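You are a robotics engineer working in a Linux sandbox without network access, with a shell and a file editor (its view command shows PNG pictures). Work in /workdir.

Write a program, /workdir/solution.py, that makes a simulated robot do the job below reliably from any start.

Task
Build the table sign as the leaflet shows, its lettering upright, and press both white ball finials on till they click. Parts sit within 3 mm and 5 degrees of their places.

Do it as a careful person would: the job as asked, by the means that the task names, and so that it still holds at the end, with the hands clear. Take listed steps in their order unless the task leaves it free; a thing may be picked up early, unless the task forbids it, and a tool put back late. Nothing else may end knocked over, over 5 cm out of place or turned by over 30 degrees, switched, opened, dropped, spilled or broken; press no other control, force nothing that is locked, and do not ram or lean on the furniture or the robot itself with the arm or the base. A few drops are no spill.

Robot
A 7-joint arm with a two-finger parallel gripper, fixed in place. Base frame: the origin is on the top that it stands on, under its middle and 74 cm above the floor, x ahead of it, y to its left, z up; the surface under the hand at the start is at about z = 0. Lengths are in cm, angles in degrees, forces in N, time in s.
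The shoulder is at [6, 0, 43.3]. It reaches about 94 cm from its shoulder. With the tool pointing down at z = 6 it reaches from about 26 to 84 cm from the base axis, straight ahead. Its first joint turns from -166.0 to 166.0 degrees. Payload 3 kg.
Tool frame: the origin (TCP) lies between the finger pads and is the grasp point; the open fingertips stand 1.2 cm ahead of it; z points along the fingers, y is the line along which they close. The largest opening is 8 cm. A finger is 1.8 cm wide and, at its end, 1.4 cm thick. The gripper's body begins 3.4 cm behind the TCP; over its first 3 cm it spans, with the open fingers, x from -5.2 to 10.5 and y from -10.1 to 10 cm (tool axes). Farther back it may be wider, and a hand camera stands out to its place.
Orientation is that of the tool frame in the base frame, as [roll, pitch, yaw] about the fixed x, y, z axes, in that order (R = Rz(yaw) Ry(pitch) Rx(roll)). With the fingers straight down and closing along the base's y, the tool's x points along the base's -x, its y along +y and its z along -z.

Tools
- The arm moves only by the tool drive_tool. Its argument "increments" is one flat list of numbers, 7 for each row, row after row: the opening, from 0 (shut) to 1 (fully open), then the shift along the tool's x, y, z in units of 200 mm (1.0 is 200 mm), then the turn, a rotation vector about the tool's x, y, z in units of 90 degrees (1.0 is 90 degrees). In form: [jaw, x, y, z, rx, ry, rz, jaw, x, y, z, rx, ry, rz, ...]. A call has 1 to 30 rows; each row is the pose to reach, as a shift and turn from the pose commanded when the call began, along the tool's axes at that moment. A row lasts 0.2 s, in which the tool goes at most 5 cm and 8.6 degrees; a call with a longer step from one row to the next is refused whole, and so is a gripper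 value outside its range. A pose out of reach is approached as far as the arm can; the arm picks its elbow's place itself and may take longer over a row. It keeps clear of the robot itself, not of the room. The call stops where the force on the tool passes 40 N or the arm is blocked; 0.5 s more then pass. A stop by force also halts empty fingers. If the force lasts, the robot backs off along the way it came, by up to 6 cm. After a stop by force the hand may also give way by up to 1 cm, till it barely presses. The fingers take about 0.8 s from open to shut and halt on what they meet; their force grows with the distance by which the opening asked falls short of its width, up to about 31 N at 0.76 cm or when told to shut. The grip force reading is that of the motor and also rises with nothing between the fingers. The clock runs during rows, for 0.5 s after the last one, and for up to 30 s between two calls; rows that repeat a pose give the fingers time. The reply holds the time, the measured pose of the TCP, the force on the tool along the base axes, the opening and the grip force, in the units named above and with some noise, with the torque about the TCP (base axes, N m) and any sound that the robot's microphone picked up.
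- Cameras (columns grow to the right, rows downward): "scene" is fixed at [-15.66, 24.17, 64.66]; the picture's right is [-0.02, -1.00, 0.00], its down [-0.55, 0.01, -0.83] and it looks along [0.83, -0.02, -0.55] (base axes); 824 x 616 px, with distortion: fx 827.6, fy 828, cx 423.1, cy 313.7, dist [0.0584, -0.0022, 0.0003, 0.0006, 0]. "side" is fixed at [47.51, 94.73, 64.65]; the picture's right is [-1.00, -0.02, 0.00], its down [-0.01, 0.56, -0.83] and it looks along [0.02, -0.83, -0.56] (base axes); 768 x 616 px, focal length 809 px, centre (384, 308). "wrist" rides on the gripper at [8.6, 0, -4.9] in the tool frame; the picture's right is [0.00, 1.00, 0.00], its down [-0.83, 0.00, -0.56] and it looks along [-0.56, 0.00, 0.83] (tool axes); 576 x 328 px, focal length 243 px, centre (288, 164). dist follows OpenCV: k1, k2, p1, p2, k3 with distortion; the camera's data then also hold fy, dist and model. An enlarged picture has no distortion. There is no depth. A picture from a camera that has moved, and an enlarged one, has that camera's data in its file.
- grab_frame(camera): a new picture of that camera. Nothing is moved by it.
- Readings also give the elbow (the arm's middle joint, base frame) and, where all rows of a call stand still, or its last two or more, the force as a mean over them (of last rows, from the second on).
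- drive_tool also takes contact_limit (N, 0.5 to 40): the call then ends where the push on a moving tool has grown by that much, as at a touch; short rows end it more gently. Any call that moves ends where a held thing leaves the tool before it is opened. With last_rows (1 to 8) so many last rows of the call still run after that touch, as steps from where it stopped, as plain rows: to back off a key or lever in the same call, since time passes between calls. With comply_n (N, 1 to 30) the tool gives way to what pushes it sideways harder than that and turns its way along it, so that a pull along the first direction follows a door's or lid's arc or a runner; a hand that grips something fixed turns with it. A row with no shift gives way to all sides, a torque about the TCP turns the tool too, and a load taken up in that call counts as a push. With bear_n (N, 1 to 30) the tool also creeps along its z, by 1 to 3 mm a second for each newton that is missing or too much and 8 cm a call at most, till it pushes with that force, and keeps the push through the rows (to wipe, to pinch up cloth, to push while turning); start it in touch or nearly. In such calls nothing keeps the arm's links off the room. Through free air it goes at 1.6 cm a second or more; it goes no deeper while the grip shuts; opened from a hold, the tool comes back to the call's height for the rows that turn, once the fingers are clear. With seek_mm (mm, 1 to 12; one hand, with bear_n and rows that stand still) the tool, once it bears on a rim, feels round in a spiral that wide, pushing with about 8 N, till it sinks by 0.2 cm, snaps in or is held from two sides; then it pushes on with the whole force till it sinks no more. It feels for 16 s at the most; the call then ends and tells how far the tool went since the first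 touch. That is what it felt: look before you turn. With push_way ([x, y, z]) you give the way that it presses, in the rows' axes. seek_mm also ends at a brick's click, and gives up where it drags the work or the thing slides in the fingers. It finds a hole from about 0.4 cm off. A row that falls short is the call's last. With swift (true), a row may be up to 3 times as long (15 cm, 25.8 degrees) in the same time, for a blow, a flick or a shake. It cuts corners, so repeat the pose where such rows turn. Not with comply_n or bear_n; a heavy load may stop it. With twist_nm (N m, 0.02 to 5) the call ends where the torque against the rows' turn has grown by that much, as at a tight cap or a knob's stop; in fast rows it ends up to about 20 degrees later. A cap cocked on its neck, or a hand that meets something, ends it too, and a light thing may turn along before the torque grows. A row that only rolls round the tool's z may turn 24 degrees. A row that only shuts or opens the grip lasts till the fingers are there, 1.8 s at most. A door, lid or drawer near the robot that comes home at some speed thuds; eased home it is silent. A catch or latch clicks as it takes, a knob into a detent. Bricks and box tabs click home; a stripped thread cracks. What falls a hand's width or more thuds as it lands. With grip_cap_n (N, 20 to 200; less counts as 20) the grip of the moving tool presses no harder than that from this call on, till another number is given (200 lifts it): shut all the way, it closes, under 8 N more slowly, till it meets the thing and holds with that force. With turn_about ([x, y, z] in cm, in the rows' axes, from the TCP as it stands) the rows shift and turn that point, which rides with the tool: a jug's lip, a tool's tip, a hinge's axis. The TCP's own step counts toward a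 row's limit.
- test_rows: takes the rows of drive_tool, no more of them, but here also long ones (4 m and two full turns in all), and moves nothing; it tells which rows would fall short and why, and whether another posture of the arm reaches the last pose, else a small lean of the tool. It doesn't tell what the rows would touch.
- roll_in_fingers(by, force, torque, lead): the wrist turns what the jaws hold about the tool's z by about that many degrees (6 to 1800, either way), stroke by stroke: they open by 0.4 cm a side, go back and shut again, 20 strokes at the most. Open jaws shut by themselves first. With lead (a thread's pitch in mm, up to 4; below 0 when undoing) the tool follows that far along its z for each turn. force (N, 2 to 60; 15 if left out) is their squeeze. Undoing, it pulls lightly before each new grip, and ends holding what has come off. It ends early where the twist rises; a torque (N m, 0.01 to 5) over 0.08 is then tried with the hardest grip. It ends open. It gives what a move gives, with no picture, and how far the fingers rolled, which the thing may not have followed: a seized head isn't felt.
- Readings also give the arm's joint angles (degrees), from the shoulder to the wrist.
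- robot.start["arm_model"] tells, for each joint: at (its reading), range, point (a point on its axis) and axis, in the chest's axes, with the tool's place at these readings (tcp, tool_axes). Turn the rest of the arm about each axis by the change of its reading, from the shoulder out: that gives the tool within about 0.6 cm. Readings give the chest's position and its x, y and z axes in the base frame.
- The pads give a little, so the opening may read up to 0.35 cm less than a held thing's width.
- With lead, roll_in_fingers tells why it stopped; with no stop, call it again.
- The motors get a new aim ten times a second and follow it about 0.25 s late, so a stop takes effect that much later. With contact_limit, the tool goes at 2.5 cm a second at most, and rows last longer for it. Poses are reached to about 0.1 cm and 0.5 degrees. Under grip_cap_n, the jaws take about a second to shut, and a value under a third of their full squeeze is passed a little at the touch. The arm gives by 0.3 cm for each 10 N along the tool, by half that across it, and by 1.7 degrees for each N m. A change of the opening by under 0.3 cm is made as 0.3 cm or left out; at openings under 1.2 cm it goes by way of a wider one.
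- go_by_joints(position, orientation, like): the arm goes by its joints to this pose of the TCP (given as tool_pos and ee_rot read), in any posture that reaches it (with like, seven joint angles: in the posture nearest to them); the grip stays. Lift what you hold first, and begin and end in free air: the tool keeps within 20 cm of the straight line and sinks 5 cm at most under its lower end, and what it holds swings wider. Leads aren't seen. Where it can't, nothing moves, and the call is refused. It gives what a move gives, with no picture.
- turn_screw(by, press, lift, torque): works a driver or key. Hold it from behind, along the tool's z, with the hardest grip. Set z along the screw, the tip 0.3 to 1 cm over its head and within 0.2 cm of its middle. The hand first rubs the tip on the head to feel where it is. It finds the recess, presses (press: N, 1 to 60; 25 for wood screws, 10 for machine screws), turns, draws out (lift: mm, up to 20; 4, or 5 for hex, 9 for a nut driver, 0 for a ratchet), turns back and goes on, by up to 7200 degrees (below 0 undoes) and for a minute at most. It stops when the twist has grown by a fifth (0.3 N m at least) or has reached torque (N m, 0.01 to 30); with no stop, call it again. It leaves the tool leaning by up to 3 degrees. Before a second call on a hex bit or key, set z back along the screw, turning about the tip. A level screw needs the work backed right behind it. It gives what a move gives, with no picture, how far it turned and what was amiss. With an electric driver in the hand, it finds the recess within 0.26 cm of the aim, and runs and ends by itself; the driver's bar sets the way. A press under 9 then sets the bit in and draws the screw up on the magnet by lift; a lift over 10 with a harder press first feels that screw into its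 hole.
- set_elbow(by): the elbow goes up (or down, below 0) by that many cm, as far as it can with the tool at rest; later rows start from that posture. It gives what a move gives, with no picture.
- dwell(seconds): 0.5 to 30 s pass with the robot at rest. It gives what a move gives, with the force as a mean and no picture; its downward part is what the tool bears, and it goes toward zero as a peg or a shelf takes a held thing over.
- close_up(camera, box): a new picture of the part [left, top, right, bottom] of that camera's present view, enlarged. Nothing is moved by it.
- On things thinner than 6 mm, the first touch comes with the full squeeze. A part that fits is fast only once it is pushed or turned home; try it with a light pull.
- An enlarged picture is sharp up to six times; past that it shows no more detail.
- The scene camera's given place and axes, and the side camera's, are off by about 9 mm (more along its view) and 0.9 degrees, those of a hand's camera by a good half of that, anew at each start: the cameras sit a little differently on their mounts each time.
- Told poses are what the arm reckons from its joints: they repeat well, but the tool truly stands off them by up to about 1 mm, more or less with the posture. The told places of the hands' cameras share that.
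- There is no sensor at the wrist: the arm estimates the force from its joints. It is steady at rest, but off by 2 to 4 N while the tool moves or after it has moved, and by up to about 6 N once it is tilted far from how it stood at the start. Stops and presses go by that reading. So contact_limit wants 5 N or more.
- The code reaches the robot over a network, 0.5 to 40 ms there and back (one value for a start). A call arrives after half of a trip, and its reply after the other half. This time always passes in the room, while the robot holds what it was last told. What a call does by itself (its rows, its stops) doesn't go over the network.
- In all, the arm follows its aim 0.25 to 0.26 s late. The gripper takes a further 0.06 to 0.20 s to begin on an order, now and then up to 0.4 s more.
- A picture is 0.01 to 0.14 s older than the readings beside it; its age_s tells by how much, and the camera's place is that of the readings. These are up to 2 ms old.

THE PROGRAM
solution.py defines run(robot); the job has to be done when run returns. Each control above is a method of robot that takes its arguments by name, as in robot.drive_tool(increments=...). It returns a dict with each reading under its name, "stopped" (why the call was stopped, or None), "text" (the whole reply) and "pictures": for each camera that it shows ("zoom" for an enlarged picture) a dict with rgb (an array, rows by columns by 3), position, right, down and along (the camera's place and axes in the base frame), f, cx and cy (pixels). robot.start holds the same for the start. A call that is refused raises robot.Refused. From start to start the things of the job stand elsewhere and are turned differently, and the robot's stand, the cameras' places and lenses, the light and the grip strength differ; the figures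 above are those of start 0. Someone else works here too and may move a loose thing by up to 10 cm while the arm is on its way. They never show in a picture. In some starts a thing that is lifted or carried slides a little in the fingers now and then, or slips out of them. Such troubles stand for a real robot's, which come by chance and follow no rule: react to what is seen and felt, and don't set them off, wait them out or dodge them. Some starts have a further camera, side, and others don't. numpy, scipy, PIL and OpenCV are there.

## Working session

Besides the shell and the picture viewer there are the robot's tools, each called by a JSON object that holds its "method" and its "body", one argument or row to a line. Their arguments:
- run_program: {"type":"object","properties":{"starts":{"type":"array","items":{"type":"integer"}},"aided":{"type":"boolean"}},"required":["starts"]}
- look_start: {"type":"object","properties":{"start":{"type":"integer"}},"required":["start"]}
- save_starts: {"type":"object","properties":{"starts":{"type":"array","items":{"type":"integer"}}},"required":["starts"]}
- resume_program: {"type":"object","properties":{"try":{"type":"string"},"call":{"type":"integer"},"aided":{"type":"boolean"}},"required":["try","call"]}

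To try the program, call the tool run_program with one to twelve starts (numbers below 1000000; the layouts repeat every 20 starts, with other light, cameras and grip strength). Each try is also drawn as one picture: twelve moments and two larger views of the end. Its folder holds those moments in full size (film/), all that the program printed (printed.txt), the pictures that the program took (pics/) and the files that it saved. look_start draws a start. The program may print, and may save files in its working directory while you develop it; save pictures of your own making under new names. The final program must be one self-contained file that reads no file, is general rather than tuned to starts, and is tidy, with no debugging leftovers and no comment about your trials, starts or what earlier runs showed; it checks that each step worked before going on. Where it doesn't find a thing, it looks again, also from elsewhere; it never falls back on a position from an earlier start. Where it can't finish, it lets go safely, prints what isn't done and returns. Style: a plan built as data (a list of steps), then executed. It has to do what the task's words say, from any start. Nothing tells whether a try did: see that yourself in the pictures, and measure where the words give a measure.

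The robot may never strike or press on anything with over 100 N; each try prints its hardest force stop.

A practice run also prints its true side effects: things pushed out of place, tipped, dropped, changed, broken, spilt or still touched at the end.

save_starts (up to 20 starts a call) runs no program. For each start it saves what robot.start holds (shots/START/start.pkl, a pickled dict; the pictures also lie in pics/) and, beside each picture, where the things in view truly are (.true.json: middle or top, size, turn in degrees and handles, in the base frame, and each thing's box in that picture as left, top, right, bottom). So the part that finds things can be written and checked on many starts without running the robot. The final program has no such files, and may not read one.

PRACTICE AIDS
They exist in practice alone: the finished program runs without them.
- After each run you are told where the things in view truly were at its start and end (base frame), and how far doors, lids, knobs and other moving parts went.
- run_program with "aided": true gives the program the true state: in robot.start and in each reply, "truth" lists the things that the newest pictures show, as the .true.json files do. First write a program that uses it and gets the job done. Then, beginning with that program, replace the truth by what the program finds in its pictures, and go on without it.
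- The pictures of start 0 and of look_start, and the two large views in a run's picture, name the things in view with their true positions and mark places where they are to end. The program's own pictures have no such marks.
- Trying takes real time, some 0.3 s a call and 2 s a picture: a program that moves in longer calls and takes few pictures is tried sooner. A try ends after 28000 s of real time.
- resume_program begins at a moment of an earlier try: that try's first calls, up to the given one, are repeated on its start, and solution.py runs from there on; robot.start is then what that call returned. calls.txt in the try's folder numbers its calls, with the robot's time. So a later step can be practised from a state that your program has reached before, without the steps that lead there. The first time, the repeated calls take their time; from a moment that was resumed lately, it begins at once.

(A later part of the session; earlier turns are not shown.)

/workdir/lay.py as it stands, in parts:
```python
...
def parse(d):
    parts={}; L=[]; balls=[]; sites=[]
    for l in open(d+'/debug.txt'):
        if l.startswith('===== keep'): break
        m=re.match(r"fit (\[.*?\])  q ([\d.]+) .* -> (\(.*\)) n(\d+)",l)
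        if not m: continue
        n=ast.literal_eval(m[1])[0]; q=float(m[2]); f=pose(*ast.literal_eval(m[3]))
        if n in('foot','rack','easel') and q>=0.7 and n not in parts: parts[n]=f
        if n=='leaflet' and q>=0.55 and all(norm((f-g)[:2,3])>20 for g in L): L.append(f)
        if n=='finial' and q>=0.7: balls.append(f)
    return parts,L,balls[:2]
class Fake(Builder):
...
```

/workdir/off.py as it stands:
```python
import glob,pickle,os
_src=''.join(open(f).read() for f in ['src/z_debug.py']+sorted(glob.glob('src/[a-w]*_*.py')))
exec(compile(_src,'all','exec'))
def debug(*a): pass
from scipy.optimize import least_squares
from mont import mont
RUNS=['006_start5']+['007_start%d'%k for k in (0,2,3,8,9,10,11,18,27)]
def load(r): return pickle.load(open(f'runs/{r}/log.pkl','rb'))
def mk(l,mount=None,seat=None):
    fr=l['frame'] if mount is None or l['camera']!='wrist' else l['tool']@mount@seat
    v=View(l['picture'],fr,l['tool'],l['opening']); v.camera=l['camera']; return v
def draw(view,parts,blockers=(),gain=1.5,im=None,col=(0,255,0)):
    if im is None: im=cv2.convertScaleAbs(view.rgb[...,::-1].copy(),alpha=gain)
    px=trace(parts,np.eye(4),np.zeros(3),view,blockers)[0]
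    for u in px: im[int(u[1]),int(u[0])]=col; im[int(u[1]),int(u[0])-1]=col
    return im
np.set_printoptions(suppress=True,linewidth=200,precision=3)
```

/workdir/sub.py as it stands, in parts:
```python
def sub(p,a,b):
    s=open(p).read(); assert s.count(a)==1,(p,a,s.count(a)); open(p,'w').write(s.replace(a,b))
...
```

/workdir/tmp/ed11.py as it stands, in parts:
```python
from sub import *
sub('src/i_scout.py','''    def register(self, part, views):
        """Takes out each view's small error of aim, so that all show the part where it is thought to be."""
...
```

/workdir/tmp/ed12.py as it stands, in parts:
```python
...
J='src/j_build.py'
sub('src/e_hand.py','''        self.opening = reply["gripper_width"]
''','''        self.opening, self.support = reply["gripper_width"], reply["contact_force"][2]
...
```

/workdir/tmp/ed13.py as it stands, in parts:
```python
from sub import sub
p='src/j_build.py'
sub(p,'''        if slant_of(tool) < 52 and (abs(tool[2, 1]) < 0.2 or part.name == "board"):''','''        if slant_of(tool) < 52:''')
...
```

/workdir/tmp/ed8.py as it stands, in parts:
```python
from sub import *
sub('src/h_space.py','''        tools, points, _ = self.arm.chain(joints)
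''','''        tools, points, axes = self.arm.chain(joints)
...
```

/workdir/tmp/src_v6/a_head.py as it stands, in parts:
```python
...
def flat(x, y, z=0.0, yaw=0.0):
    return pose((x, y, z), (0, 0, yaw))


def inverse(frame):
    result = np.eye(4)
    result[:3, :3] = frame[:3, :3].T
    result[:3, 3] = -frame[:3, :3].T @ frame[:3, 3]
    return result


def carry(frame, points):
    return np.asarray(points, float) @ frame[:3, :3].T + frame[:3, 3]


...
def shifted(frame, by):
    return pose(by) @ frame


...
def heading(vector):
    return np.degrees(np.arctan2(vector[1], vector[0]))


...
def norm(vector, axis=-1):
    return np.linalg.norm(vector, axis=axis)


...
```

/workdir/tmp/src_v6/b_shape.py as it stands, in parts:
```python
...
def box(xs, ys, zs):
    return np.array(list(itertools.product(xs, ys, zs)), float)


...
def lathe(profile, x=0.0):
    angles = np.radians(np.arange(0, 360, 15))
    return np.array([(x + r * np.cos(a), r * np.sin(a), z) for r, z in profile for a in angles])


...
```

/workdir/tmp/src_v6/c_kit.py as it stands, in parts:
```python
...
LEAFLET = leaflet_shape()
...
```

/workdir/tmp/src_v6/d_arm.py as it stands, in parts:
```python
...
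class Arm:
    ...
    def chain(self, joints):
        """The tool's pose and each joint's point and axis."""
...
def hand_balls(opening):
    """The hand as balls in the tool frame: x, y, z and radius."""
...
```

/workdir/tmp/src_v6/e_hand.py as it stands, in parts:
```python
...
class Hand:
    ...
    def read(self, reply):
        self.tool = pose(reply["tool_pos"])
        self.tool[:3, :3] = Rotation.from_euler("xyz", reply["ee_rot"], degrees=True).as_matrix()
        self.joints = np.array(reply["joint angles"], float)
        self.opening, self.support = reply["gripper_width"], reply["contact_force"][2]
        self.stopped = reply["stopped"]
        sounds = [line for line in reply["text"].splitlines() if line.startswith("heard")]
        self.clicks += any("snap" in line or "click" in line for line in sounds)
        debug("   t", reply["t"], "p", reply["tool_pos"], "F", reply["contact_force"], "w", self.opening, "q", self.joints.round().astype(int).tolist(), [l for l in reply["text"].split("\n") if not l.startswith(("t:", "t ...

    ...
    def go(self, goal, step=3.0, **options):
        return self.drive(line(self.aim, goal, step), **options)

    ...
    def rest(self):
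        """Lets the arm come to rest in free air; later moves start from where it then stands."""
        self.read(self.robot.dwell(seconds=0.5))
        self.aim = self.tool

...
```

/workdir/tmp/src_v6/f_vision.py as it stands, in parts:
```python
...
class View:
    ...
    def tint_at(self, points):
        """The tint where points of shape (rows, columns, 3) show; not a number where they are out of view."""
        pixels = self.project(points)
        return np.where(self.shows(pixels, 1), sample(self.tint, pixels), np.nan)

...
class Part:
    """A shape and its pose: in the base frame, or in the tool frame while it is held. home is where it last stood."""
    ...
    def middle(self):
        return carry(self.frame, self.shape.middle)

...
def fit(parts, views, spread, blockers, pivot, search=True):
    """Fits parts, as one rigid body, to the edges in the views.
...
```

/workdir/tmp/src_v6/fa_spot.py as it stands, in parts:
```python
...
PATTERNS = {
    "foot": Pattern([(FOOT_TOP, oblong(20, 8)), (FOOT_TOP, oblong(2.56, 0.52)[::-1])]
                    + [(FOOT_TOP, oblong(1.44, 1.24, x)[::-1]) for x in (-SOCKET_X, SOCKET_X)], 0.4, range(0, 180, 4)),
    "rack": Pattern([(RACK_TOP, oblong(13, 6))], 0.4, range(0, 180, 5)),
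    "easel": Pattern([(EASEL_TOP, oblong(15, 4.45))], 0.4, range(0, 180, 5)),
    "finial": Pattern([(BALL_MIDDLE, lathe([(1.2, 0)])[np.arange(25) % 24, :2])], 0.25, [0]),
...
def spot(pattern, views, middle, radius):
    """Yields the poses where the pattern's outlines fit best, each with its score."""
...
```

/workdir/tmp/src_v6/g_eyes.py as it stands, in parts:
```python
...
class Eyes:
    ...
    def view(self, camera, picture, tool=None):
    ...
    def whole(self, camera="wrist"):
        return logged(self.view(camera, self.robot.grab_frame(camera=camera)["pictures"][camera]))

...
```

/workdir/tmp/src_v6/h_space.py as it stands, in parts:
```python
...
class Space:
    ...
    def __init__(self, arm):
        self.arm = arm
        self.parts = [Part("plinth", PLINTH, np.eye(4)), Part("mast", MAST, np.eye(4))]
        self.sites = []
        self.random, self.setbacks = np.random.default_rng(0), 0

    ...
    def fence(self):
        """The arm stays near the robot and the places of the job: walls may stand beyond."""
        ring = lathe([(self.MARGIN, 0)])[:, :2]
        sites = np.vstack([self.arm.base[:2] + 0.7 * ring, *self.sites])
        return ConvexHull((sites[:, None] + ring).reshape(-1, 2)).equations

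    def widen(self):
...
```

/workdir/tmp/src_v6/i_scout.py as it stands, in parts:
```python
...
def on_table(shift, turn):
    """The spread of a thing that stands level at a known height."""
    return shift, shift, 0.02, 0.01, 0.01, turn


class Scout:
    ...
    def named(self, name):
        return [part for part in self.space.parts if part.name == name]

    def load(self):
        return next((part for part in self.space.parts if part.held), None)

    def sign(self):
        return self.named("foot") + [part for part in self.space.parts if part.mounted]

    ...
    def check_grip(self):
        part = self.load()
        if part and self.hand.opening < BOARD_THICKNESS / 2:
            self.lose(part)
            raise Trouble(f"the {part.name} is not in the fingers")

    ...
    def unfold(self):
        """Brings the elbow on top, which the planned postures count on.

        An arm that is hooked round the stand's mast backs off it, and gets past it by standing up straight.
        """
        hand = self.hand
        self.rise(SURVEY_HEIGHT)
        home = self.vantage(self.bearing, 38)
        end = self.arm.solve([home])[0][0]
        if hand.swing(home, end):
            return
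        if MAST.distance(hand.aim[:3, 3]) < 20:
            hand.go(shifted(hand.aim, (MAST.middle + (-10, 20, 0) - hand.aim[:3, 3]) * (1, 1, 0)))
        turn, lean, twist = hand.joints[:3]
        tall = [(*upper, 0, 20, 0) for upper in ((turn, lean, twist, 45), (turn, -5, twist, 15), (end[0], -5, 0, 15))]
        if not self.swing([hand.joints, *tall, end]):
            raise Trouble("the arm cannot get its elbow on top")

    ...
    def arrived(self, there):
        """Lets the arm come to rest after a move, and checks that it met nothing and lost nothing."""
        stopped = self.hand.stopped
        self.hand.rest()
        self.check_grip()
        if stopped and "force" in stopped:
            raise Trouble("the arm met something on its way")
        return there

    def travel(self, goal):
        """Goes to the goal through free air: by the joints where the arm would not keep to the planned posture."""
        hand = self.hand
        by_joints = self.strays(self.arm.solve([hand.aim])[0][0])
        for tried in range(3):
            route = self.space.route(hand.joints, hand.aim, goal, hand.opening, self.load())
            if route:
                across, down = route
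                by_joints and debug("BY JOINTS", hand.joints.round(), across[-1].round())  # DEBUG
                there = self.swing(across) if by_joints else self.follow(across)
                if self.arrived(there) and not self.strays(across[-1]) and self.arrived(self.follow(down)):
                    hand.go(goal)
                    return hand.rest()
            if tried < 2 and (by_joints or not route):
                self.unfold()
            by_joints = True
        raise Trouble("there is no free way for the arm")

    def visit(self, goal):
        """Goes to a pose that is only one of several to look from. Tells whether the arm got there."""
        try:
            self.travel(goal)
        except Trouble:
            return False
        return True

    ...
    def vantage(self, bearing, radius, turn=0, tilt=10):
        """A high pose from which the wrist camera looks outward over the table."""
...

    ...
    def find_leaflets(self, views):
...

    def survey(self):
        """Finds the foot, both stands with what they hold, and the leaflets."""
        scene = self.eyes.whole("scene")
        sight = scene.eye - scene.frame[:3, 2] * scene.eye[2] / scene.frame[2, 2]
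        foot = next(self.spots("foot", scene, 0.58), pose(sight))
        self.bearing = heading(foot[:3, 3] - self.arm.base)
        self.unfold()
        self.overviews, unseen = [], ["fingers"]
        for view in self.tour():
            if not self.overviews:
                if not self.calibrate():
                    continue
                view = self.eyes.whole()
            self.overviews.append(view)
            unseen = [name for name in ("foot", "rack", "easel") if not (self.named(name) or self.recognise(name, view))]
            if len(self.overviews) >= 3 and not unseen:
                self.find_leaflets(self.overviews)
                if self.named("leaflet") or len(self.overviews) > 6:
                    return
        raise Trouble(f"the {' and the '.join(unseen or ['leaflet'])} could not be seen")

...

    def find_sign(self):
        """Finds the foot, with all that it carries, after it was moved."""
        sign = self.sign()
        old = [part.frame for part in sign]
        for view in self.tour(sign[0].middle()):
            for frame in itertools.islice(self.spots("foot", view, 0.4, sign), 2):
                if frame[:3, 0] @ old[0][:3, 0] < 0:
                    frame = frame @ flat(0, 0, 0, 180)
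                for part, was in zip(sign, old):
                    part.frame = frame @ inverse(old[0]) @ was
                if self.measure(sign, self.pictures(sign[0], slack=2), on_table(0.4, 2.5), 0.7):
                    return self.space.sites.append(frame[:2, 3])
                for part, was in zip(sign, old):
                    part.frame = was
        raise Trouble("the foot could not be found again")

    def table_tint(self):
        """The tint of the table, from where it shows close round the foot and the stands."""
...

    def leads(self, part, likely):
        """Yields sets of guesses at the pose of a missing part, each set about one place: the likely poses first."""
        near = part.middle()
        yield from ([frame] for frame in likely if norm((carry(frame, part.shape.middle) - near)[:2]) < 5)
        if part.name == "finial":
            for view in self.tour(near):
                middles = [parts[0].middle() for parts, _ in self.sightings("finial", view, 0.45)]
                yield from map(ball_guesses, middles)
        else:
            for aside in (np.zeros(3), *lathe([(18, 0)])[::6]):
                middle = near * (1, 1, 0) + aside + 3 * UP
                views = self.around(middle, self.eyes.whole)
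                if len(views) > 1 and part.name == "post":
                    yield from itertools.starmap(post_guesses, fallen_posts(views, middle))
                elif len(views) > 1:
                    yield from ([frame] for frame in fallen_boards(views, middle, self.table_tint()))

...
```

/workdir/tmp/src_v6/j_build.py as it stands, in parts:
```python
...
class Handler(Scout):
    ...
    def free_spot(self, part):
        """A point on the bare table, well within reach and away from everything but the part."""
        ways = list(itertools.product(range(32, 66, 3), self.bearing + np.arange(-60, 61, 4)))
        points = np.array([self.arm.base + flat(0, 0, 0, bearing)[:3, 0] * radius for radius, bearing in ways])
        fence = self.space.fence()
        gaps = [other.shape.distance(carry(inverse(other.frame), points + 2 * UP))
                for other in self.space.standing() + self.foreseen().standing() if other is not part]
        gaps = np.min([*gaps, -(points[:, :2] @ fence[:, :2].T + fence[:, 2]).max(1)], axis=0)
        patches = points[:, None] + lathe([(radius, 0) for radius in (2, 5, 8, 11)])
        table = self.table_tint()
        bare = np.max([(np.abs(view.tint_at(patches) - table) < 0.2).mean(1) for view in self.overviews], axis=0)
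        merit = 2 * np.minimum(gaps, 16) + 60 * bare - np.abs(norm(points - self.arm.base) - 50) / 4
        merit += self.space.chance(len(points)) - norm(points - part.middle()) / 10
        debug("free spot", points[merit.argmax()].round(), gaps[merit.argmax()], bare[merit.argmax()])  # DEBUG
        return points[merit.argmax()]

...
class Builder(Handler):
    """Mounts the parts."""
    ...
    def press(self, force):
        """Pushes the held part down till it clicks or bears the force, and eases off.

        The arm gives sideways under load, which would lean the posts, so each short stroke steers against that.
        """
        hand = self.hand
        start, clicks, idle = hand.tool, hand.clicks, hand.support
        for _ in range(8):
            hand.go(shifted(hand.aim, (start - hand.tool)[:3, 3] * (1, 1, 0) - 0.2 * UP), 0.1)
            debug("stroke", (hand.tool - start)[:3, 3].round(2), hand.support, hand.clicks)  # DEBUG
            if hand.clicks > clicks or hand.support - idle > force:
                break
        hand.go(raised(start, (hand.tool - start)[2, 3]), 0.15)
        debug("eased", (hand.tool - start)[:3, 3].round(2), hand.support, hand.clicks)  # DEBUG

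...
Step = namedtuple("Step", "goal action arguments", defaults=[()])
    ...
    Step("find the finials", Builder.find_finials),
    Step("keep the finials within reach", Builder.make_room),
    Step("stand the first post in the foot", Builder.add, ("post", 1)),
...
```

View /workdir/tmp/m.png

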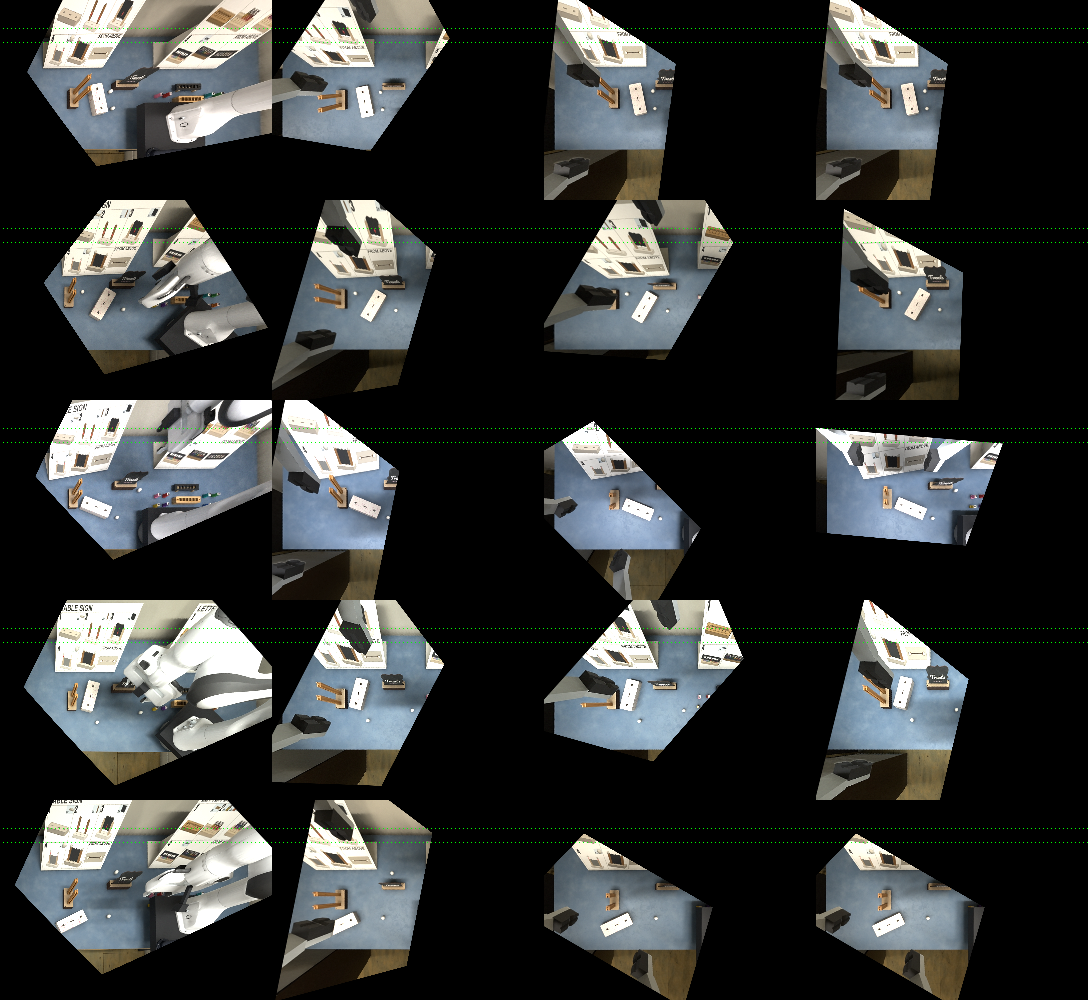

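```bash
cd /workdir && cat > tmp/ed14.py <<'E'
from sub import sub
p='src/h_space.py'
sub(p,'''        self.sites = []
''','''        self.sites, self.walls = [], []
''')
sub(p,'''        """The arm stays near the robot and the places of the job: walls may stand beyond."""''','''        """The lines that the arm stays within: short of the walls it knows, and near the robot and the places of the job."""''')
sub(p,'''        return ConvexHull((sites[:, None] + ring).reshape(-1, 2)).equations
''','''        return np.vstack([ConvexHull((sites[:, None] + ring).reshape(-1, 2)).equations, *self.walls])
''')
p='src/i_scout.py'
sub(p,'''    def survey(self):
        """Finds the foot, both stands with what they hold, and the leaflets."""''','''    def find_wall(self):
        """The leaflets stand before a wall, square to the rack. It is taken to begin where no more table has been seen."""
        rack = self.named("rack")[0].frame
        corners = np.vstack([carry(inverse(rack) @ leaflet.frame, LEAFLET.corners) for leaflet in self.named("leaflet")])
        side = np.sign(corners[:, 0].mean())
        depths = (side * corners[:, 0]).max() + np.arange(40.0)
        points = carry(rack, box(side * depths, range(-90, 91), [0])).reshape(len(depths), -1, 3)
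        table = self.table_tint()
        seen = np.any([np.abs(view.tint_at(points) - table) < 0.2 for view in self.overviews], axis=0)
        back = side * rack[:2, 0]
        self.space.walls = [np.r_[back, -back @ rack[:2, 3] - depths[np.argmin(seen.sum(1) > 5)]]]
        debug("wall", depths[0].round(1), depths[np.argmin(seen.sum(1) > 5)].round(1), seen.sum(1)[:20].tolist())  # DEBUG

    def survey(self):
        """Finds the foot, both stands with what they hold, and the leaflets."""''')
E
PYTHONPATH=. python3 tmp/ed14.py && cat > tmp/wall2.py <<'E'
exec(open('lay.py').read())
import sys
for d in sorted(glob.glob('runs/042_*')+glob.glob('runs/038_*')+glob.glob('runs/036_*')):
    debug=lambda *a:None
    b=Fake(d); log=load(d[5:])
    txt=open(d+'/debug.txt').read(); txt=txt[:txt.index('===== keep')]
    n=max(int(x) for x in re.findall(r' L(\d+)',txt))
    b.overviews=[mk(l) for l in log[:n] if l['camera']=='wrist' and l['picture']['f']<250]
    debug=lambda *a:print(d[5:],len(b.overviews),len(b.named('leaflet')),round(b.table_tint(),2),*a)
    b.find_wall()
E
python3 tmp/wall2.py
```

```text
036_start222 10 1 -0.2 wall 40.2 47.2 [38, 49, 52, 51, 49, 17, 17, 0, 0, 0, 0, 0, 0, 0, 0, 0, 0, 0, 0, 0]
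036_start432 6 1 -0.32 wall 42.0 46.0 [47, 46, 45, 6, 0, 0, 1, 1, 0, 0, 0, 0, 0, 0, 0, 0, 0, 0, 0, 0]
036_start457 5 1 -0.29 wall 28.9 46.9 [35, 45, 46, 46, 47, 47, 48, 48, 49, 50, 51, 52, 56, 57, 58, 59, 14, 10, 3, 0]
036_start500 5 1 -0.41 wall 36.2 46.2 [31, 40, 39, 41, 40, 41, 39, 38, 39, 17, 0, 0, 0, 0, 0, 1, 2, 1, 1, 3]
036_start502 10 1 -0.29 wall 40.1 46.1 [46, 55, 54, 52, 51, 14, 0, 0, 0, 0, 0, 0, 0, 0, 0, 0, 0, 0, 0, 0]
036_start505 5 1 -0.26 wall 41.1 46.1 [42, 47, 48, 49, 35, 0, 0, 0, 0, 1, 1, 0, 0, 0, 0, 0, 1, 1, 0, 0]
036_start506 5 1 -0.28 wall 42.2 45.2 [49, 55, 57, 0, 0, 0, 0, 0, 0, 0, 0, 0, 0, 0, 0, 0, 0, 0, 0, 0]
036_start509 7 1 -0.31 wall 33.8 45.8 [41, 41, 40, 39, 38, 37, 36, 39, 42, 42, 43, 31, 0, 0, 0, 0, 0, 0, 0, 0]
036_start511 6 1 -0.26 wall 40.4 46.4 [42, 46, 48, 48, 49, 9, 0, 0, 0, 0, 0, 0, 0, 0, 0, 0, 0, 0, 0, 0]
036_start514 5 1 -0.28 wall 43.3 45.3 [41, 42, 1, 0, 0, 0, 0, 0, 0, 1, 0, 0, 0, 0, 1, 0, 2, 0, 0, 0]
036_start515 5 1 -0.38 wall 41.1 45.1 [55, 54, 55, 51, 0, 4, 3, 1, 3, 6, 3, 1, 1, 3, 1, 0, 1, 0, 0, 0]
036_start519 5 1 -0.37 wall 40.7 45.7 [45, 51, 47, 44, 41, 0, 0, 0, 1, 0, 1, 0, 0, 0, 0, 1, 4, 2, 2, 2]
038_start521 5 1 -0.24 wall 39.9 47.9 [36, 34, 39, 38, 40, 28, 24, 22, 0, 0, 0, 0, 0, 0, 0, 0, 0, 0, 0, 0]
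038_start522 9 1 -0.3 wall 40.1 45.1 [40, 49, 49, 50, 51, 0, 0, 1, 0, 0, 0, 0, 0, 0, 0, 0, 0, 1, 1, 0]
038_start523 5 1 -0.29 wall 41.4 45.4 [55, 57, 58, 58, 0, 0, 1, 1, 0, 0, 0, 0, 1, 0, 0, 0, 0, 0, 0, 0]
038_start524 5 1 -0.45 wall 42.7 45.7 [63, 61, 22, 3, 2, 1, 0, 2, 2, 2, 1, 2, 1, 1, 1, 0, 2, 2, 1, 0]
038_start527 5 1 -0.23 wall 40.6 45.6 [32, 38, 38, 39, 34, 0, 0, 0, 0, 0, 0, 0, 0, 0, 0, 0, 0, 0, 0, 0]
038_start528 9 1 -0.19 wall 35.4 45.4 [52, 54, 53, 55, 58, 62, 68, 73, 75, 77, 0, 0, 0, 0, 0, 0, 0, 0, 0, 0]
038_start530 6 1 -0.35 wall 35.7 45.7 [46, 52, 50, 49, 47, 46, 44, 45, 45, 44, 0, 0, 1, 0, 0, 1, 0, 1, 1, 0]
038_start532 6 1 -0.27 wall 42.2 46.2 [44, 45, 43, 7, 0, 2, 3, 4, 4, 1, 0, 0, 0, 0, 0, 0, 0, 0, 0, 0]
038_start533 5 1 -0.17 wall 39.4 45.4 [53, 58, 60, 60, 61, 63, 5, 4, 2, 2, 0, 0, 0, 0, 0, 0, 0, 0, 0, 0]
038_start536 5 1 -0.32 wall 42.1 46.1 [50, 52, 52, 43, 0, 0, 0, 0, 0, 0, 0, 0, 0, 0, 0, 0, 0, 0, 0, 0]
038_start537 5 1 -0.23 wall 29.0 46.0 [37, 47, 45, 46, 47, 46, 47, 47, 47, 46, 46, 46, 50, 51, 51, 50, 16, 0, 0, 0]
038_start538 5 1 -0.26 wall 33.7 45.7 [53, 54, 54, 55, 56, 57, 58, 59, 66, 67, 68, 63, 0, 0, 0, 0, 0, 0, 0, 0]
042_start540 5 1 -0.22 wall 36.2 47.2 [21, 27, 27, 27, 28, 30, 31, 31, 32, 17, 16, 0, 0, 0, 0, 0, 0, 0, 0, 1]
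042_start541 5 1 -0.44 wall 39.8 45.8 [37, 36, 37, 36, 36, 36, 0, 2, 1, 0, 0, 0, 0, 0, 0, 0, 1, 1, 2, 1]
042_start542 10 1 -0.31 wall 40.2 45.2 [45, 53, 52, 51, 54, 1, 0, 0, 0, 0, 0, 0, 0, 0, 0, 0, 0, 0, 0, 0]
042_start543 5 1 -0.24 wall 41.4 45.4 [55, 58, 58, 59, 4, 3, 3, 2, 5, 3, 5, 6, 2, 5, 1, 0, 0, 0, 0, 0]
042_start544 5 1 -0.18 wall 42.8 45.8 [54, 51, 6, 0, 0, 0, 0, 0, 0, 0, 0, 0, 0, 0, 0, 0, 0, 0, 0, 0]
042_start545 5 1 -0.27 wall 41.1 45.1 [43, 43, 44, 44, 0, 0, 0, 0, 0, 0, 0, 0, 0, 0, 0, 0, 0, 0, 0, 0]
042_start546 5 1 -0.21 wall 42.2 45.2 [47, 52, 54, 0, 0, 0, 0, 0, 0, 0, 0, 0, 0, 0, 0, 0, 0, 0, 0, 0]
042_start547 5 1 -0.29 wall 40.6 46.6 [28, 37, 38, 39, 36, 14, 0, 0, 0, 0, 0, 0, 0, 0, 0, 0, 0, 0, 0, 0]
042_start548 9 1 -0.24 wall 35.4 46.4 [56, 54, 54, 54, 58, 61, 67, 70, 73, 78, 10, 1, 0, 0, 0, 0, 0, 0, 0, 0]
042_start549 7 1 -0.43 wall 33.7 45.7 [46, 46, 44, 44, 43, 43, 42, 47, 50, 50, 50, 39, 0, 2, 0, 0, 0, 0, 0, 0]
042_start550 6 1 -0.23 wall 35.6 45.6 [46, 49, 48, 48, 45, 43, 43, 41, 41, 43, 0, 0, 0, 0, 0, 0, 0, 0, 0, 0]
042_start551 6 1 -0.18 wall 40.3 45.3 [34, 46, 47, 48, 48, 5, 3, 0, 0, 0, 0, 0, 0, 0, 0, 0, 0, 0, 0, 0]
```

```bash
cd /workdir && cat > tmp/wall3.py <<'E'
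exec(open('lay.py').read())
b=Fake('runs/042_start546')
b.space.parts=[]; b.space.sites=[np.array(p) for p in((200,200),(200,-200),(-200,0))]; b.space.walls=[np.array((1,0,-100.))]
for l in open('runs/042_start546/debug.txt'):
    m=re.match(r"   t ([\d.]+) p (\[.*?\]) F (\[.*?\]) w ([\d.]+) q (\[.*?\])",l)
    if m and ('passed its' in l or norm(np.array(ast.literal_eval(m[3]))[:2])>8):
        q=np.array([ast.literal_eval(m[5])],float)
        tools,points,axes=b.arm.chain(q)
        balls=hand_balls(3.6); c=carry(tools[0],balls[:,:3]); ext=c[:,0]+balls[:,3]
        w=tools[0,:3,3]-22*tools[0,:3,2]
        print(m[1],m[2],m[3],'hand',ext.max().round(1),balls[ext.argmax()],'wrist',(w[0]+7).round(1),'fore',(points[0,4,0]+7).round(1),(points[0,4,0]+6*axes[0,5,0]+7).round(1), 'j7',points[0,6].round(1))
E
python3 tmp/wall3.py
```

```text
151.1 [61.04, 16.64, 26.79] [-0.1, -1.8, -0.9] hand 70.0 [ 1.  -8.8 -4.9  1.5] wrist 64.1 fore 57.7 53.8 j7 [59.1 19.4 35.9]
153.5 [60.78, 16.62, 26.77] [-0.8, 0.5, -1.6] hand 70.4 [ 1.  -8.8 -4.9  1.5] wrist 64.4 fore 58.0 54.2 j7 [59.4 19.3 36.4]
155.7 [60.89, 16.66, 26.8] [0.4, -1.6, -0.8] hand 70.3 [ 1.  -8.8 -4.9  1.5] wrist 64.5 fore 58.0 54.3 j7 [59.4 19.3 36.4]
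169.8 [62.54, 16.63, 26.44] [-11.0, -5.0, -1.1] hand 70.7 [ 8.8  0.  -5.7  2.3] wrist 62.1 fore 56.6 52.7 j7 [59.3 17.8 36.2]
170.8 [62.54, 16.64, 26.44] [-11.6, -5.1, -1.0] hand 70.7 [ 8.8  0.  -5.7  2.3] wrist 62.1 fore 56.6 52.7 j7 [59.3 17.8 36.2]
172.0 [62.49, 16.51, 26.48] [-19.1, -8.2, -1.6] hand 70.5 [ 8.8  0.  -5.7  2.3] wrist 62.0 fore 56.4 52.5 j7 [59.1 16.9 35.7]
173.0 [62.49, 16.54, 26.49] [-19.1, -7.8, -1.6] hand 70.5 [ 8.8  0.  -5.7  2.3] wrist 62.0 fore 56.4 52.5 j7 [59.1 16.9 35.7]
173.8 [62.46, 16.59, 26.52] [-24.2, -11.8, 0.3] hand 70.7 [ 8.8  0.  -5.7  2.3] wrist 62.1 fore 56.6 52.7 j7 [59.3 17.8 36.2]
174.8 [62.48, 16.61, 26.51] [-24.7, -12.2, 0.1] hand 70.7 [ 8.8  0.  -5.7  2.3] wrist 62.1 fore 56.6 52.7 j7 [59.3 17.8 36.2]
206.4 [62.47, 16.63, 26.51] [-24.9, -12.8, 1.2] hand 70.7 [ 8.8  0.  -5.7  2.3] wrist 62.1 fore 56.6 52.7 j7 [59.3 17.8 36.2]
431.5 [57.54, 19.18, 21.38] [-4.7, -0.4, 1.0] hand 69.9 [ 8.8  0.  -5.7  2.3] wrist 71.4 fore 62.8 61.7 j7 [60.8 18.8 31. ]
456.8 [57.63, 19.23, 23.94] [-5.3, -2.2, 3.0] hand 69.8 [ 8.8  0.  -5.7  2.3] wrist 70.7 fore 62.1 60.8 j7 [60.4 19.7 33.3]
482.9 [57.79, 19.26, 26.25] [-2.2, -1.1, 0.5] hand 70.1 [ 8.8  0.  -5.7  2.3] wrist 70.1 fore 61.5 60.1 j7 [60.4 19.6 36.6]
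507.4 [57.98, 19.29, 28.62] [-2.0, 0.1, 1.1] hand 69.7 [ 8.8  0.  -5.7  2.3] wrist 69.1 fore 60.5 59.0 j7 [59.8 19.2 38.3]
532.8 [58.04, 19.34, 30.86] [-2.3, -0.5, 0.0] hand 69.6 [ 8.8  0.  -5.7  2.3] wrist 68.4 fore 59.8 58.2 j7 [59.5 19.  40.6]
559.2 [58.22, 19.3, 33.42] [-1.9, 0.0, 0.9] hand 69.7 [ 8.8  0.  -5.7  2.3] wrist 67.8 fore 59.3 57.6 j7 [59.4 18.9 43.4]
584.0 [58.56, 19.36, 34.86] [0.7, -0.1, -2.2] hand 69.8 [ 8.8  0.  -5.7  2.3] wrist 67.3 fore 58.9 56.9 j7 [59.3 19.7 44.5]
610.0 [58.79, 19.43, 37.3] [-1.9, -0.6, -0.4] hand 69.9 [ 8.8  0.  -5.7  2.3] wrist 66.6 fore 58.2 56.2 j7 [59.2 19.6 47.4]
634.2 [59.22, 19.53, 39.48] [-0.9, -2.1, -0.3] hand 70.0 [ 8.8  0.  -5.7  2.3] wrist 65.7 fore 57.5 55.4 j7 [59.  19.3 48.9]
656.3 [59.6, 19.64, 41.47] [-1.0, -1.4, -4.1] hand 69.6 [ 8.8  0.  -5.7  2.3] wrist 64.7 fore 56.7 54.4 j7 [58.5 20.1 50.9]
```

```bash
cd /workdir && sed -n 1,75p src/fa_spot.py; cat > tmp/leaf2.py <<'E'
exec(open('lay.py').read())
for d in sorted(glob.glob('runs/042_*')+glob.glob('runs/038_*')):
    b=Fake(d); log=load(d[5:])
    b.hand=type('H',(),dict(opening=8,tool=np.eye(4)))()
    rack=b.named('rack')[0].frame
    if (inverse(rack)@b.named('leaflet')[0].frame)[0,3]<0: rack=rack@flat(0,0,0,180)
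    v=mk(log[0]); out=[]
    for frame,s in itertools.islice(spot(PATTERNS["leaflet"], [v], b.arm.base, 115), 4):
        leaflet = Part("leaflet", LEAFLET, frame)
        m=fit([leaflet],[v],on_table(1.2,2),[],leaflet.middle(),True)
        f=inverse(rack)@m.change@frame
        out.append((f[:2,3].round().tolist(),round(heading(f[:3,0])),round(s,2),round(m.quality,2),m.count))
    print(d[5:],(inverse(rack)@b.named('leaflet')[0].frame)[:2,3].round(),out[:3])
E
python3 tmp/leaf2.py
```

```text
# ---------------------------------------------------------------- spotting things in wide pictures

Pattern = namedtuple("Pattern", "outlines cell yaws shade", defaults=["warmth"])
"""Level outlines, each a height and corners; the search's steps; the shade that is higher on the outlines' left."""


def oblong(length, width, x=0.0):
    return np.array([(1, 1), (-1, 1), (-1, -1), (1, -1), (1, 1)]) * (length / 2, width / 2) + (x, 0)


PATTERNS = {
    "foot": Pattern([(FOOT_TOP, oblong(20, 8)), (FOOT_TOP, oblong(2.56, 0.52)[::-1])]
                    + [(FOOT_TOP, oblong(1.44, 1.24, x)[::-1]) for x in (-SOCKET_X, SOCKET_X)], 0.4, range(0, 180, 4)),
    "rack": Pattern([(RACK_TOP, oblong(13, 6))], 0.4, range(0, 180, 5)),
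    "easel": Pattern([(EASEL_TOP, oblong(15, 4.45))], 0.4, range(0, 180, 5)),
    "finial": Pattern([(BALL_MIDDLE, lathe([(1.2, 0)])[np.arange(25) % 24, :2])], 0.25, [0]),
    "leaflet": Pattern([(0.35, [(-21, -8), (-21, -9.65), (21, -9.65), (21, -8)]), (26.45, [(21, 5.5), (-21, 5.5)])]
                       + [(z, [(x, y - x / 7), (x, y + x / 7)]) for z, y in ((7, -5.8), (18, 0.6)) for x in (-21, 21)],
                       0.7, range(0, 360, 3)),
}


def slopes(views, grid, height, shade):
    """Which way a shade rises, on a level plane as the views show it."""
    points = np.dstack([grid, np.full(grid.shape[:2], height)])
    total = np.zeros(grid.shape, np.float32)
    for view in views:
        pixels = view.project(points)
        plane = cv2.GaussianBlur(sample(getattr(view, shade), pixels), (0, 0), 0.7)
        slope = np.dstack([cv2.Sobel(plane, cv2.CV_32F, *axis, scale=0.25) for axis in ((1, 0), (0, 1))])
        seen = cv2.erode(view.shows(pixels, 2).astype(np.uint8), np.ones((7, 7)))
        total += slope * (seen / (norm(slope) + 0.08))[..., None]
    return total / len(views)


def spot(pattern, views, middle, radius):
    """Yields the poses where the pattern's outlines fit best, each with its score."""
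    steps = np.arange(-radius, radius, pattern.cell)
    grid = np.dstack(np.meshgrid(steps, steps)) + middle[:2]
    strokes = {}
    for height, corners in pattern.outlines:
        for a, b in zip(np.array(corners, float), corners[1:]):
            count = int(np.ceil(2 * norm(b - a) / pattern.cell))
            left = np.array([a[1] - b[1], b[0] - a[0]]) / count
            strokes.setdefault(height, []).extend((a + (k + 0.5) / count * (b - a), left) for k in range(count))
    strokes = {height: np.array(rows) for height, rows in strokes.items()}
    length = sum(norm(rows[:, 1]).sum() for rows in strokes.values())
    maps = {height: cv2.split(slopes(views, grid, height, pattern.shade)) for height in strokes}
    best, turns = np.full(grid.shape[:2], -1.0), np.zeros(grid.shape[:2])
    for yaw in pattern.yaws:
        score = 0
        for height, rows in strokes.items():
            points, normals = (rows @ flat(0, 0, 0, yaw)[:2, :2].T).transpose(1, 0, 2)
            cells = np.round(points / pattern.cell).astype(int)
            half = np.abs(cells).max()
            for image, weights in zip(maps[height], normals.T):
                kernel = np.zeros((2 * half + 1, 2 * half + 1), np.float32)
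                np.add.at(kernel, (half + cells[:, 1], half + cells[:, 0]), weights / length)
                score = score + cv2.filter2D(image, -1, kernel, borderType=cv2.BORDER_CONSTANT)
        turns[score > best] = yaw
        best = np.maximum(best, score)
    while best.max() > 0.15:
        cell = np.unravel_index(best.argmax(), best.shape)
        yield flat(*grid[cell], 0, turns[cell]), best[cell]
        best[norm(grid - grid[cell]) < 7 * pattern.cell] = 0


def blocked(eye, points, parts):
    """Which points have one of the parts between them and the eye."""
    return np.any([part.hides(eye, points, 0.3) for part in parts], axis=0)


def fallen_posts(views, middle):
038_start521 [ 29. -14.] [([30.0, -13.0], -93, np.float64(0.55), np.float64(0.65), np.float64(160.37284804993794)), ([29.0, -20.0], -94, np.float64(0.43), np.float64(0.33), np.float64(176.7096633006641)), ([11.0, -13.0], 86, np.float64(0.38), np.float64(0.31), np.float64(216.98611817964584))]
038_start522 [27. -3.] [([28.0, -4.0], -81, np.float64(0.71), np.float64(0.97), np.float64(210.63392349115554)), ([13.0, -66.0], 122, np.float64(0.51), np.float64(0.32), np.float64(234.94666754310376)), ([28.0, -4.0], -81, np.float64(0.49), np.float64(0.97), np.float64(210.6338881743181))]
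038_start523 [31. -1.] [([32.0, -1.0], -92, np.float64(0.6), np.float64(0.72), np.float64(171.3457143955119)), ([32.0, -5.0], -92, np.float64(0.44), np.float64(0.34), np.float64(183.87995369901827)), ([32.0, -15.0], -92, np.float64(0.42), np.float64(0.4), np.float64(196.6680584977375))]
038_start524 [27. -8.] [([-43.0, -26.0], 89, np.float64(0.6), np.float64(0.44), np.float64(193.41230653093703)), ([-43.0, -17.0], 89, np.float64(0.59), np.float64(0.39), np.float64(219.7516598560727)), ([-43.0, -30.0], 89, np.float64(0.57), np.float64(0.44), np.float64(171.66461096236503))]
038_start527 [31. -9.] [([29.0, -7.0], -91, np.float64(0.46), np.float64(0.6), np.float64(148.42209670147213)), ([-27.0, -98.0], -84, np.float64(0.41), np.float64(0.25), np.float64(204.9503582949901)), ([-27.0, -89.0], -84, np.float64(0.4), np.float64(0.22), np.float64(206.409298491536))]
038_start528 [21. -4.] [([21.0, -3.0], -104, np.float64(0.63), np.float64(0.55), np.float64(201.95871233372523)), ([39.0, -106.0], -60, np.float64(0.48), np.float64(0.34), np.float64(205.1723114002482)), ([21.0, -2.0], -104, np.float64(0.48), np.float64(0.46), np.float64(202.27424710889886))]
038_start530 [26. -4.] [([26.0, -4.0], -90, np.float64(0.59), np.float64(0.98), np.float64(170.079495407608)), ([26.0, -13.0], -90, np.float64(0.41), np.float64(0.46), np.float64(190.07686815273317)), ([25.0, -28.0], -91, np.float64(0.41), np.float64(0.33), np.float64(194.02634369355837))]
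038_start532 [ 31. -12.] [([-14.0, -129.0], -80, np.float64(0.64), np.float64(0.33), np.float64(213.0418395900906)), ([29.0, -9.0], -94, np.float64(0.64), np.float64(0.72), np.float64(202.96321553158344)), ([-13.0, -133.0], -79, np.float64(0.61), np.float64(0.26), np.float64(212.31438207410113))]
038_start533 [26. -2.] [([27.0, -2.0], -81, np.float64(0.46), np.float64(0.65), np.float64(196.50428667606582)), ([17.0, -4.0], 51, np.float64(0.45), np.float64(0.14), np.float64(158.96913867601148)), ([19.0, 0.0], 61, np.float64(0.44), np.float64(0.11), np.float64(185.4894949772075))]
038_start536 [31. -7.] [([33.0, -9.0], -92, np.float64(0.54), np.float64(0.78), np.float64(158.29496542002573)), ([33.0, -13.0], -91, np.float64(0.44), np.float64(0.38), np.float64(167.2950598984253)), ([21.0, -58.0], -87, np.float64(0.39), np.float64(0.25), np.float64(147.9096982242873))]
038_start537 [19. -3.] [([19.0, -4.0], -89, np.float64(0.62), np.float64(0.73), np.float64(181.98246342964245)), ([19.0, -14.0], -89, np.float64(0.46), np.float64(0.29), np.float64(202.08184471865962)), ([19.0, 6.0], -89, np.float64(0.4), np.float64(0.38), np.float64(117.64863695180568))]
038_start538 [21.  3.] [([21.0, 4.0], -81, np.float64(0.54), np.float64(0.78), np.float64(153.81627569133195)), ([22.0, -2.0], -81, np.float64(0.41), np.float64(0.5), np.float64(178.5212184477096)), ([-9.0, -32.0], 0, np.float64(0.36), np.float64(0.29), np.float64(145.14133508120648))]
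042_start540 [ 25. -16.] [([27.0, -15.0], -88, np.float64(0.52), np.float64(0.62), np.float64(159.619024973605)), ([28.0, -25.0], -87, np.float64(0.48), np.float64(0.36), np.float64(174.69687261818842)), ([29.0, -30.0], -88, np.float64(0.44), np.float64(0.51), np.float64(175.0501703608505))]
042_start541 [ 29. -14.] [([31.0, -15.0], -95, np.float64(0.6), np.float64(0.83), np.float64(181.6733176847008)), ([30.0, -24.0], -94, np.float64(0.48), np.float64(0.47), np.float64(198.83964207833372)), ([31.0, -19.0], -95, np.float64(0.41), np.float64(0.48), np.float64(195.23984665193356))]
042_start542 [27. -3.] [([27.0, -3.0], -79, np.float64(0.59), np.float64(0.65), np.float64(170.33451197202834)), ([27.0, -9.0], -80, np.float64(0.46), np.float64(0.42), np.float64(191.62327335596348)), ([25.0, 5.0], -80, np.float64(0.4), np.float64(0.37), np.float64(116.73886980078917))]
042_start543 [31. -1.] [([32.0, -3.0], -95, np.float64(0.56), np.float64(0.66), np.float64(164.21263678776455)), ([31.0, -80.0], -91, np.float64(0.52), np.float64(0.83), np.float64(163.98281932464477)), ([-8.0, -101.0], 101, np.float64(0.49), np.float64(0.44), np.float64(147.60424580530935))]
042_start544 [27. -8.] [([31.0, -78.0], -91, np.float64(0.6), np.float64(0.77), np.float64(179.17661446633042)), ([28.0, -8.0], -111, np.float64(0.59), np.float64(0.79), np.float64(160.60378440672454)), ([31.0, -78.0], -91, np.float64(0.53), np.float64(0.76), np.float64(179.18298150649366))]
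042_start545 [27. -3.] [([26.0, -74.0], -89, np.float64(0.45), np.float64(0.71), np.float64(149.26871714587506)), ([24.0, 0.0], -80, np.float64(0.4), np.float64(0.71), np.float64(112.18018050534371)), ([0.0, -48.0], 88, np.float64(0.38), np.float64(0.28), np.float64(240.0319275883304))]
042_start546 [32. -1.] [([31.0, -78.0], -90, np.float64(0.57), np.float64(0.84), np.float64(190.03544021719011)), ([31.0, -78.0], -90, np.float64(0.51), np.float64(0.84), np.float64(190.04718628341715)), ([32.0, -1.0], -88, np.float64(0.51), np.float64(0.58), np.float64(174.32072970224993))]
042_start547 [31. -9.] [([29.0, -9.0], -90, np.float64(0.64), np.float64(0.61), np.float64(186.0546504177849)), ([28.0, -20.0], -90, np.float64(0.46), np.float64(0.44), np.float64(199.56545634045898)), ([29.0, 1.0], -90, np.float64(0.4), np.float64(0.33), np.float64(136.824620072579))]
042_start548 [21. -4.] [([22.0, -3.0], -103, np.float64(0.74), np.float64(0.96), np.float64(203.04849925904827)), ([32.0, -77.0], -89, np.float64(0.56), np.float64(0.96), np.float64(174.22595899500106)), ([22.0, -3.0], -103, np.float64(0.52), np.float64(0.96), np.float64(203.051244873625))]
042_start549 [ 23. -22.] [([27.0, -73.0], -91, np.float64(0.39), np.float64(0.68), np.float64(118.03836107583231)), ([21.0, -19.0], -85, np.float64(0.39), np.float64(0.37), np.float64(178.07029717350346)), ([-7.0, -32.0], 124, np.float64(0.35), np.float64(0.27), np.float64(195.12631972808862))]
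042_start550 [26. -4.] [([23.0, -2.0], -91, np.float64(0.53), np.float64(0.74), np.float64(166.00774125043432)), ([-1.0, -19.0], 91, np.float64(0.42), np.float64(0.29), np.float64(156.20053881905386)), ([23.0, -11.0], -91, np.float64(0.41), np.float64(0.4), np.float64(197.76422413608094))]
042_start551 [30. -3.] [([30.0, 1.0], -89, np.float64(0.66), np.float64(0.85), np.float64(187.1177523014511)), ([30.0, 1.0], -89, np.float64(0.48), np.float64(0.85), np.float64(187.12149537603557)), ([30.0, -10.0], -89, np.float64(0.45), np.float64(0.42), np.float64(201.1611528186706))]
```

```bash
cd /workdir && cat > tmp/ed15.py <<'E'
from sub import sub
import re
p='src/i_scout.py'
s=open(p).read()
a=s.index('    def find_wall(self):'); b=s.index('    def survey(self):')
s=s[:a]+s[b:]
s=s.replace('''    def find_sign(self):''','''    def find_wall(self):
        """Looks toward the wall behind the rack. It is taken to begin where no more table is seen, past the leaflets."""
        rack = self.named("rack")[0].frame
        rack = rack @ flat(0, 0, 0, 180 * (carry(inverse(rack), self.arm.base)[0] > 0))
        back = rack[:2, 0]
        if self.visit(self.vantage(heading(back), 32)):
            self.overviews.append(self.eyes.whole())
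            self.find_leaflets(self.overviews[-1:])
        corners = [carry(inverse(rack) @ leaflet.frame, LEAFLET.corners) for leaflet in self.named("leaflet")]
        depths = max((points[:, 0].max() for points in corners), default=30) + np.arange(40)
        rows = carry(rack, box(depths, range(-90, 91), [0])).reshape(len(depths), -1, 3)
        bare = self.bare(rows).any(0).sum(1)
        depth = depths[np.argmin(bare > max(5, bare[0] / 3))] - 1
        self.space.walls = [np.r_[back, -back @ rack[:2, 3] - depth]]
        debug("wall", depths[0].round(1), depth.round(1), [(inverse(rack) @ p.frame)[:2, 3].round() for p in self.named("leaflet")])  # DEBUG

    def find_sign(self):''')
open(p,'w').write(s)
sub(p,'''    def leads(self, part, likely):''','''    def bare(self, points):
        """For each overview, which of the points, in rows and columns, show as bare table."""
        return np.abs(np.array([view.tint_at(points) for view in self.overviews]) - self.table_tint()) < 0.2

    def leads(self, part, likely):''')
sub(p,'''        stopped = self.hand.stopped
        self.hand.rest()
        self.check_grip()
        if stopped and "force" in stopped:
            raise''','''        hand = self.hand
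        struck = "force" in (hand.stopped or "")
        hand.rest()
        self.check_grip()
        if struck or norm(hand.force) > 12:
            hand.go(shifted(hand.aim, 0.1 * hand.force), 0.5)
            raise''')
sub(p,'''                    hand.go(goal)
                    return hand.rest()
''','''                    return self.arrived(hand.go(goal))
''')
p='src/e_hand.py'
sub(p,'''self.opening, self.support = reply["gripper_width"], reply["contact_force"][2]''','''self.opening, self.force = reply["gripper_width"], np.array(reply["contact_force"], float)''')
p='src/j_build.py'
s=open(p).read().replace('hand.support','hand.force[2]'); open(p,'w').write(s)
sub(p,'''        patches = points[:, None] + lathe([(radius, 0) for radius in (2, 5, 8, 11)])
        table = self.table_tint()
        bare = np.max([(np.abs(view.tint_at(patches) - table) < 0.2).mean(1) for view in self.overviews], axis=0)
''','''        bare = self.bare(points[:, None] + lathe([(radius, 0) for radius in (2, 5, 8, 11)])).mean(2).max(0)
''')
sub(p,'''    Step("keep the finials''','''    Step("find the wall behind the table", Builder.find_wall),
    Step("keep the finials''')
E
PYTHONPATH=. python3 tmp/ed15.py && ./build.sh && cat > tmp/force.py <<'E'
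import glob,re,ast,numpy as np
R=[]
for f in glob.glob('runs/0[234][0-9]_*/debug.txt'):
    if '042_start546' in f: continue
    L=open(f).read().split('\n')
    for i,l in enumerate(L):
        if l.startswith('route'):
            for k in L[i+1:i+7]:
                m=re.match(r"   t ([\d.]+) p (\[.*?\]) F (\[.*?\])",k)
                if not m: break
                R.append((np.linalg.norm(ast.literal_eval(m[3])),f[5:18],m[1],m[2],m[3]))
R.sort(reverse=True); print(len(R))
for r in R[:14]: print(r)
E
python3 tmp/force.py
```

```text
10715
(np.float64(6.372597586541928), '029_start231/', '81.3', '[2.97, 37.87, 41.98]', '[-4.4, 3.0, 3.5]')
(np.float64(6.256996084384263), '029_start231/', '82.3', '[2.96, 37.87, 42.0]', '[-4.3, 2.9, 3.5]')
(np.float64(6.169278726074872), '029_start216/', '102.3', '[31.2, 59.2, 32.14]', '[-3.5, 3.0, -4.1]')
(np.float64(5.953990258641679), '029_start231/', '80.2', '[2.94, 37.83, 41.94]', '[-3.6, 3.5, 3.2]')
(np.float64(5.904235767650205), '029_start231/', '79.2', '[2.93, 37.83, 41.95]', '[-3.7, 3.4, 3.1]')
(np.float64(5.847221562417488), '029_start216/', '103.3', '[31.18, 59.23, 32.12]', '[-3.3, 3.1, -3.7]')
(np.float64(5.830951894845301), '029_start222/', '746.3', '[56.14, -0.98, 7.89]', '[4.8, -1.4, -3.0]')
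(np.float64(5.756735185849702), '029_start222/', '748.0', '[56.15, -0.98, 7.89]', '[4.8, -1.3, -2.9]')
(np.float64(5.755866572463264), '029_start222/', '745.3', '[56.14, -0.98, 7.89]', '[4.8, -1.5, -2.8]')
(np.float64(5.673623181001714), '029_start222/', '747.0', '[56.15, -0.98, 7.9]', '[4.7, -1.3, -2.9]')
(np.float64(5.635601121442148), '029_start216/', '367.5', '[23.49, 48.37, 30.02]', '[-0.6, 4.6, -3.2]')
(np.float64(5.580322571321482), '038_start537/', '123.6', '[3.93, 65.27, 32.17]', '[2.7, 3.6, -3.3]')
(np.float64(5.579426493825329), '029_start216/', '368.5', '[23.5, 48.39, 30.02]', '[-0.8, 4.5, -3.2]')
(np.float64(5.52177507691141), '038_start537/', '124.6', '[3.94, 65.29, 32.15]', '[2.7, 3.6, -3.2]')
```

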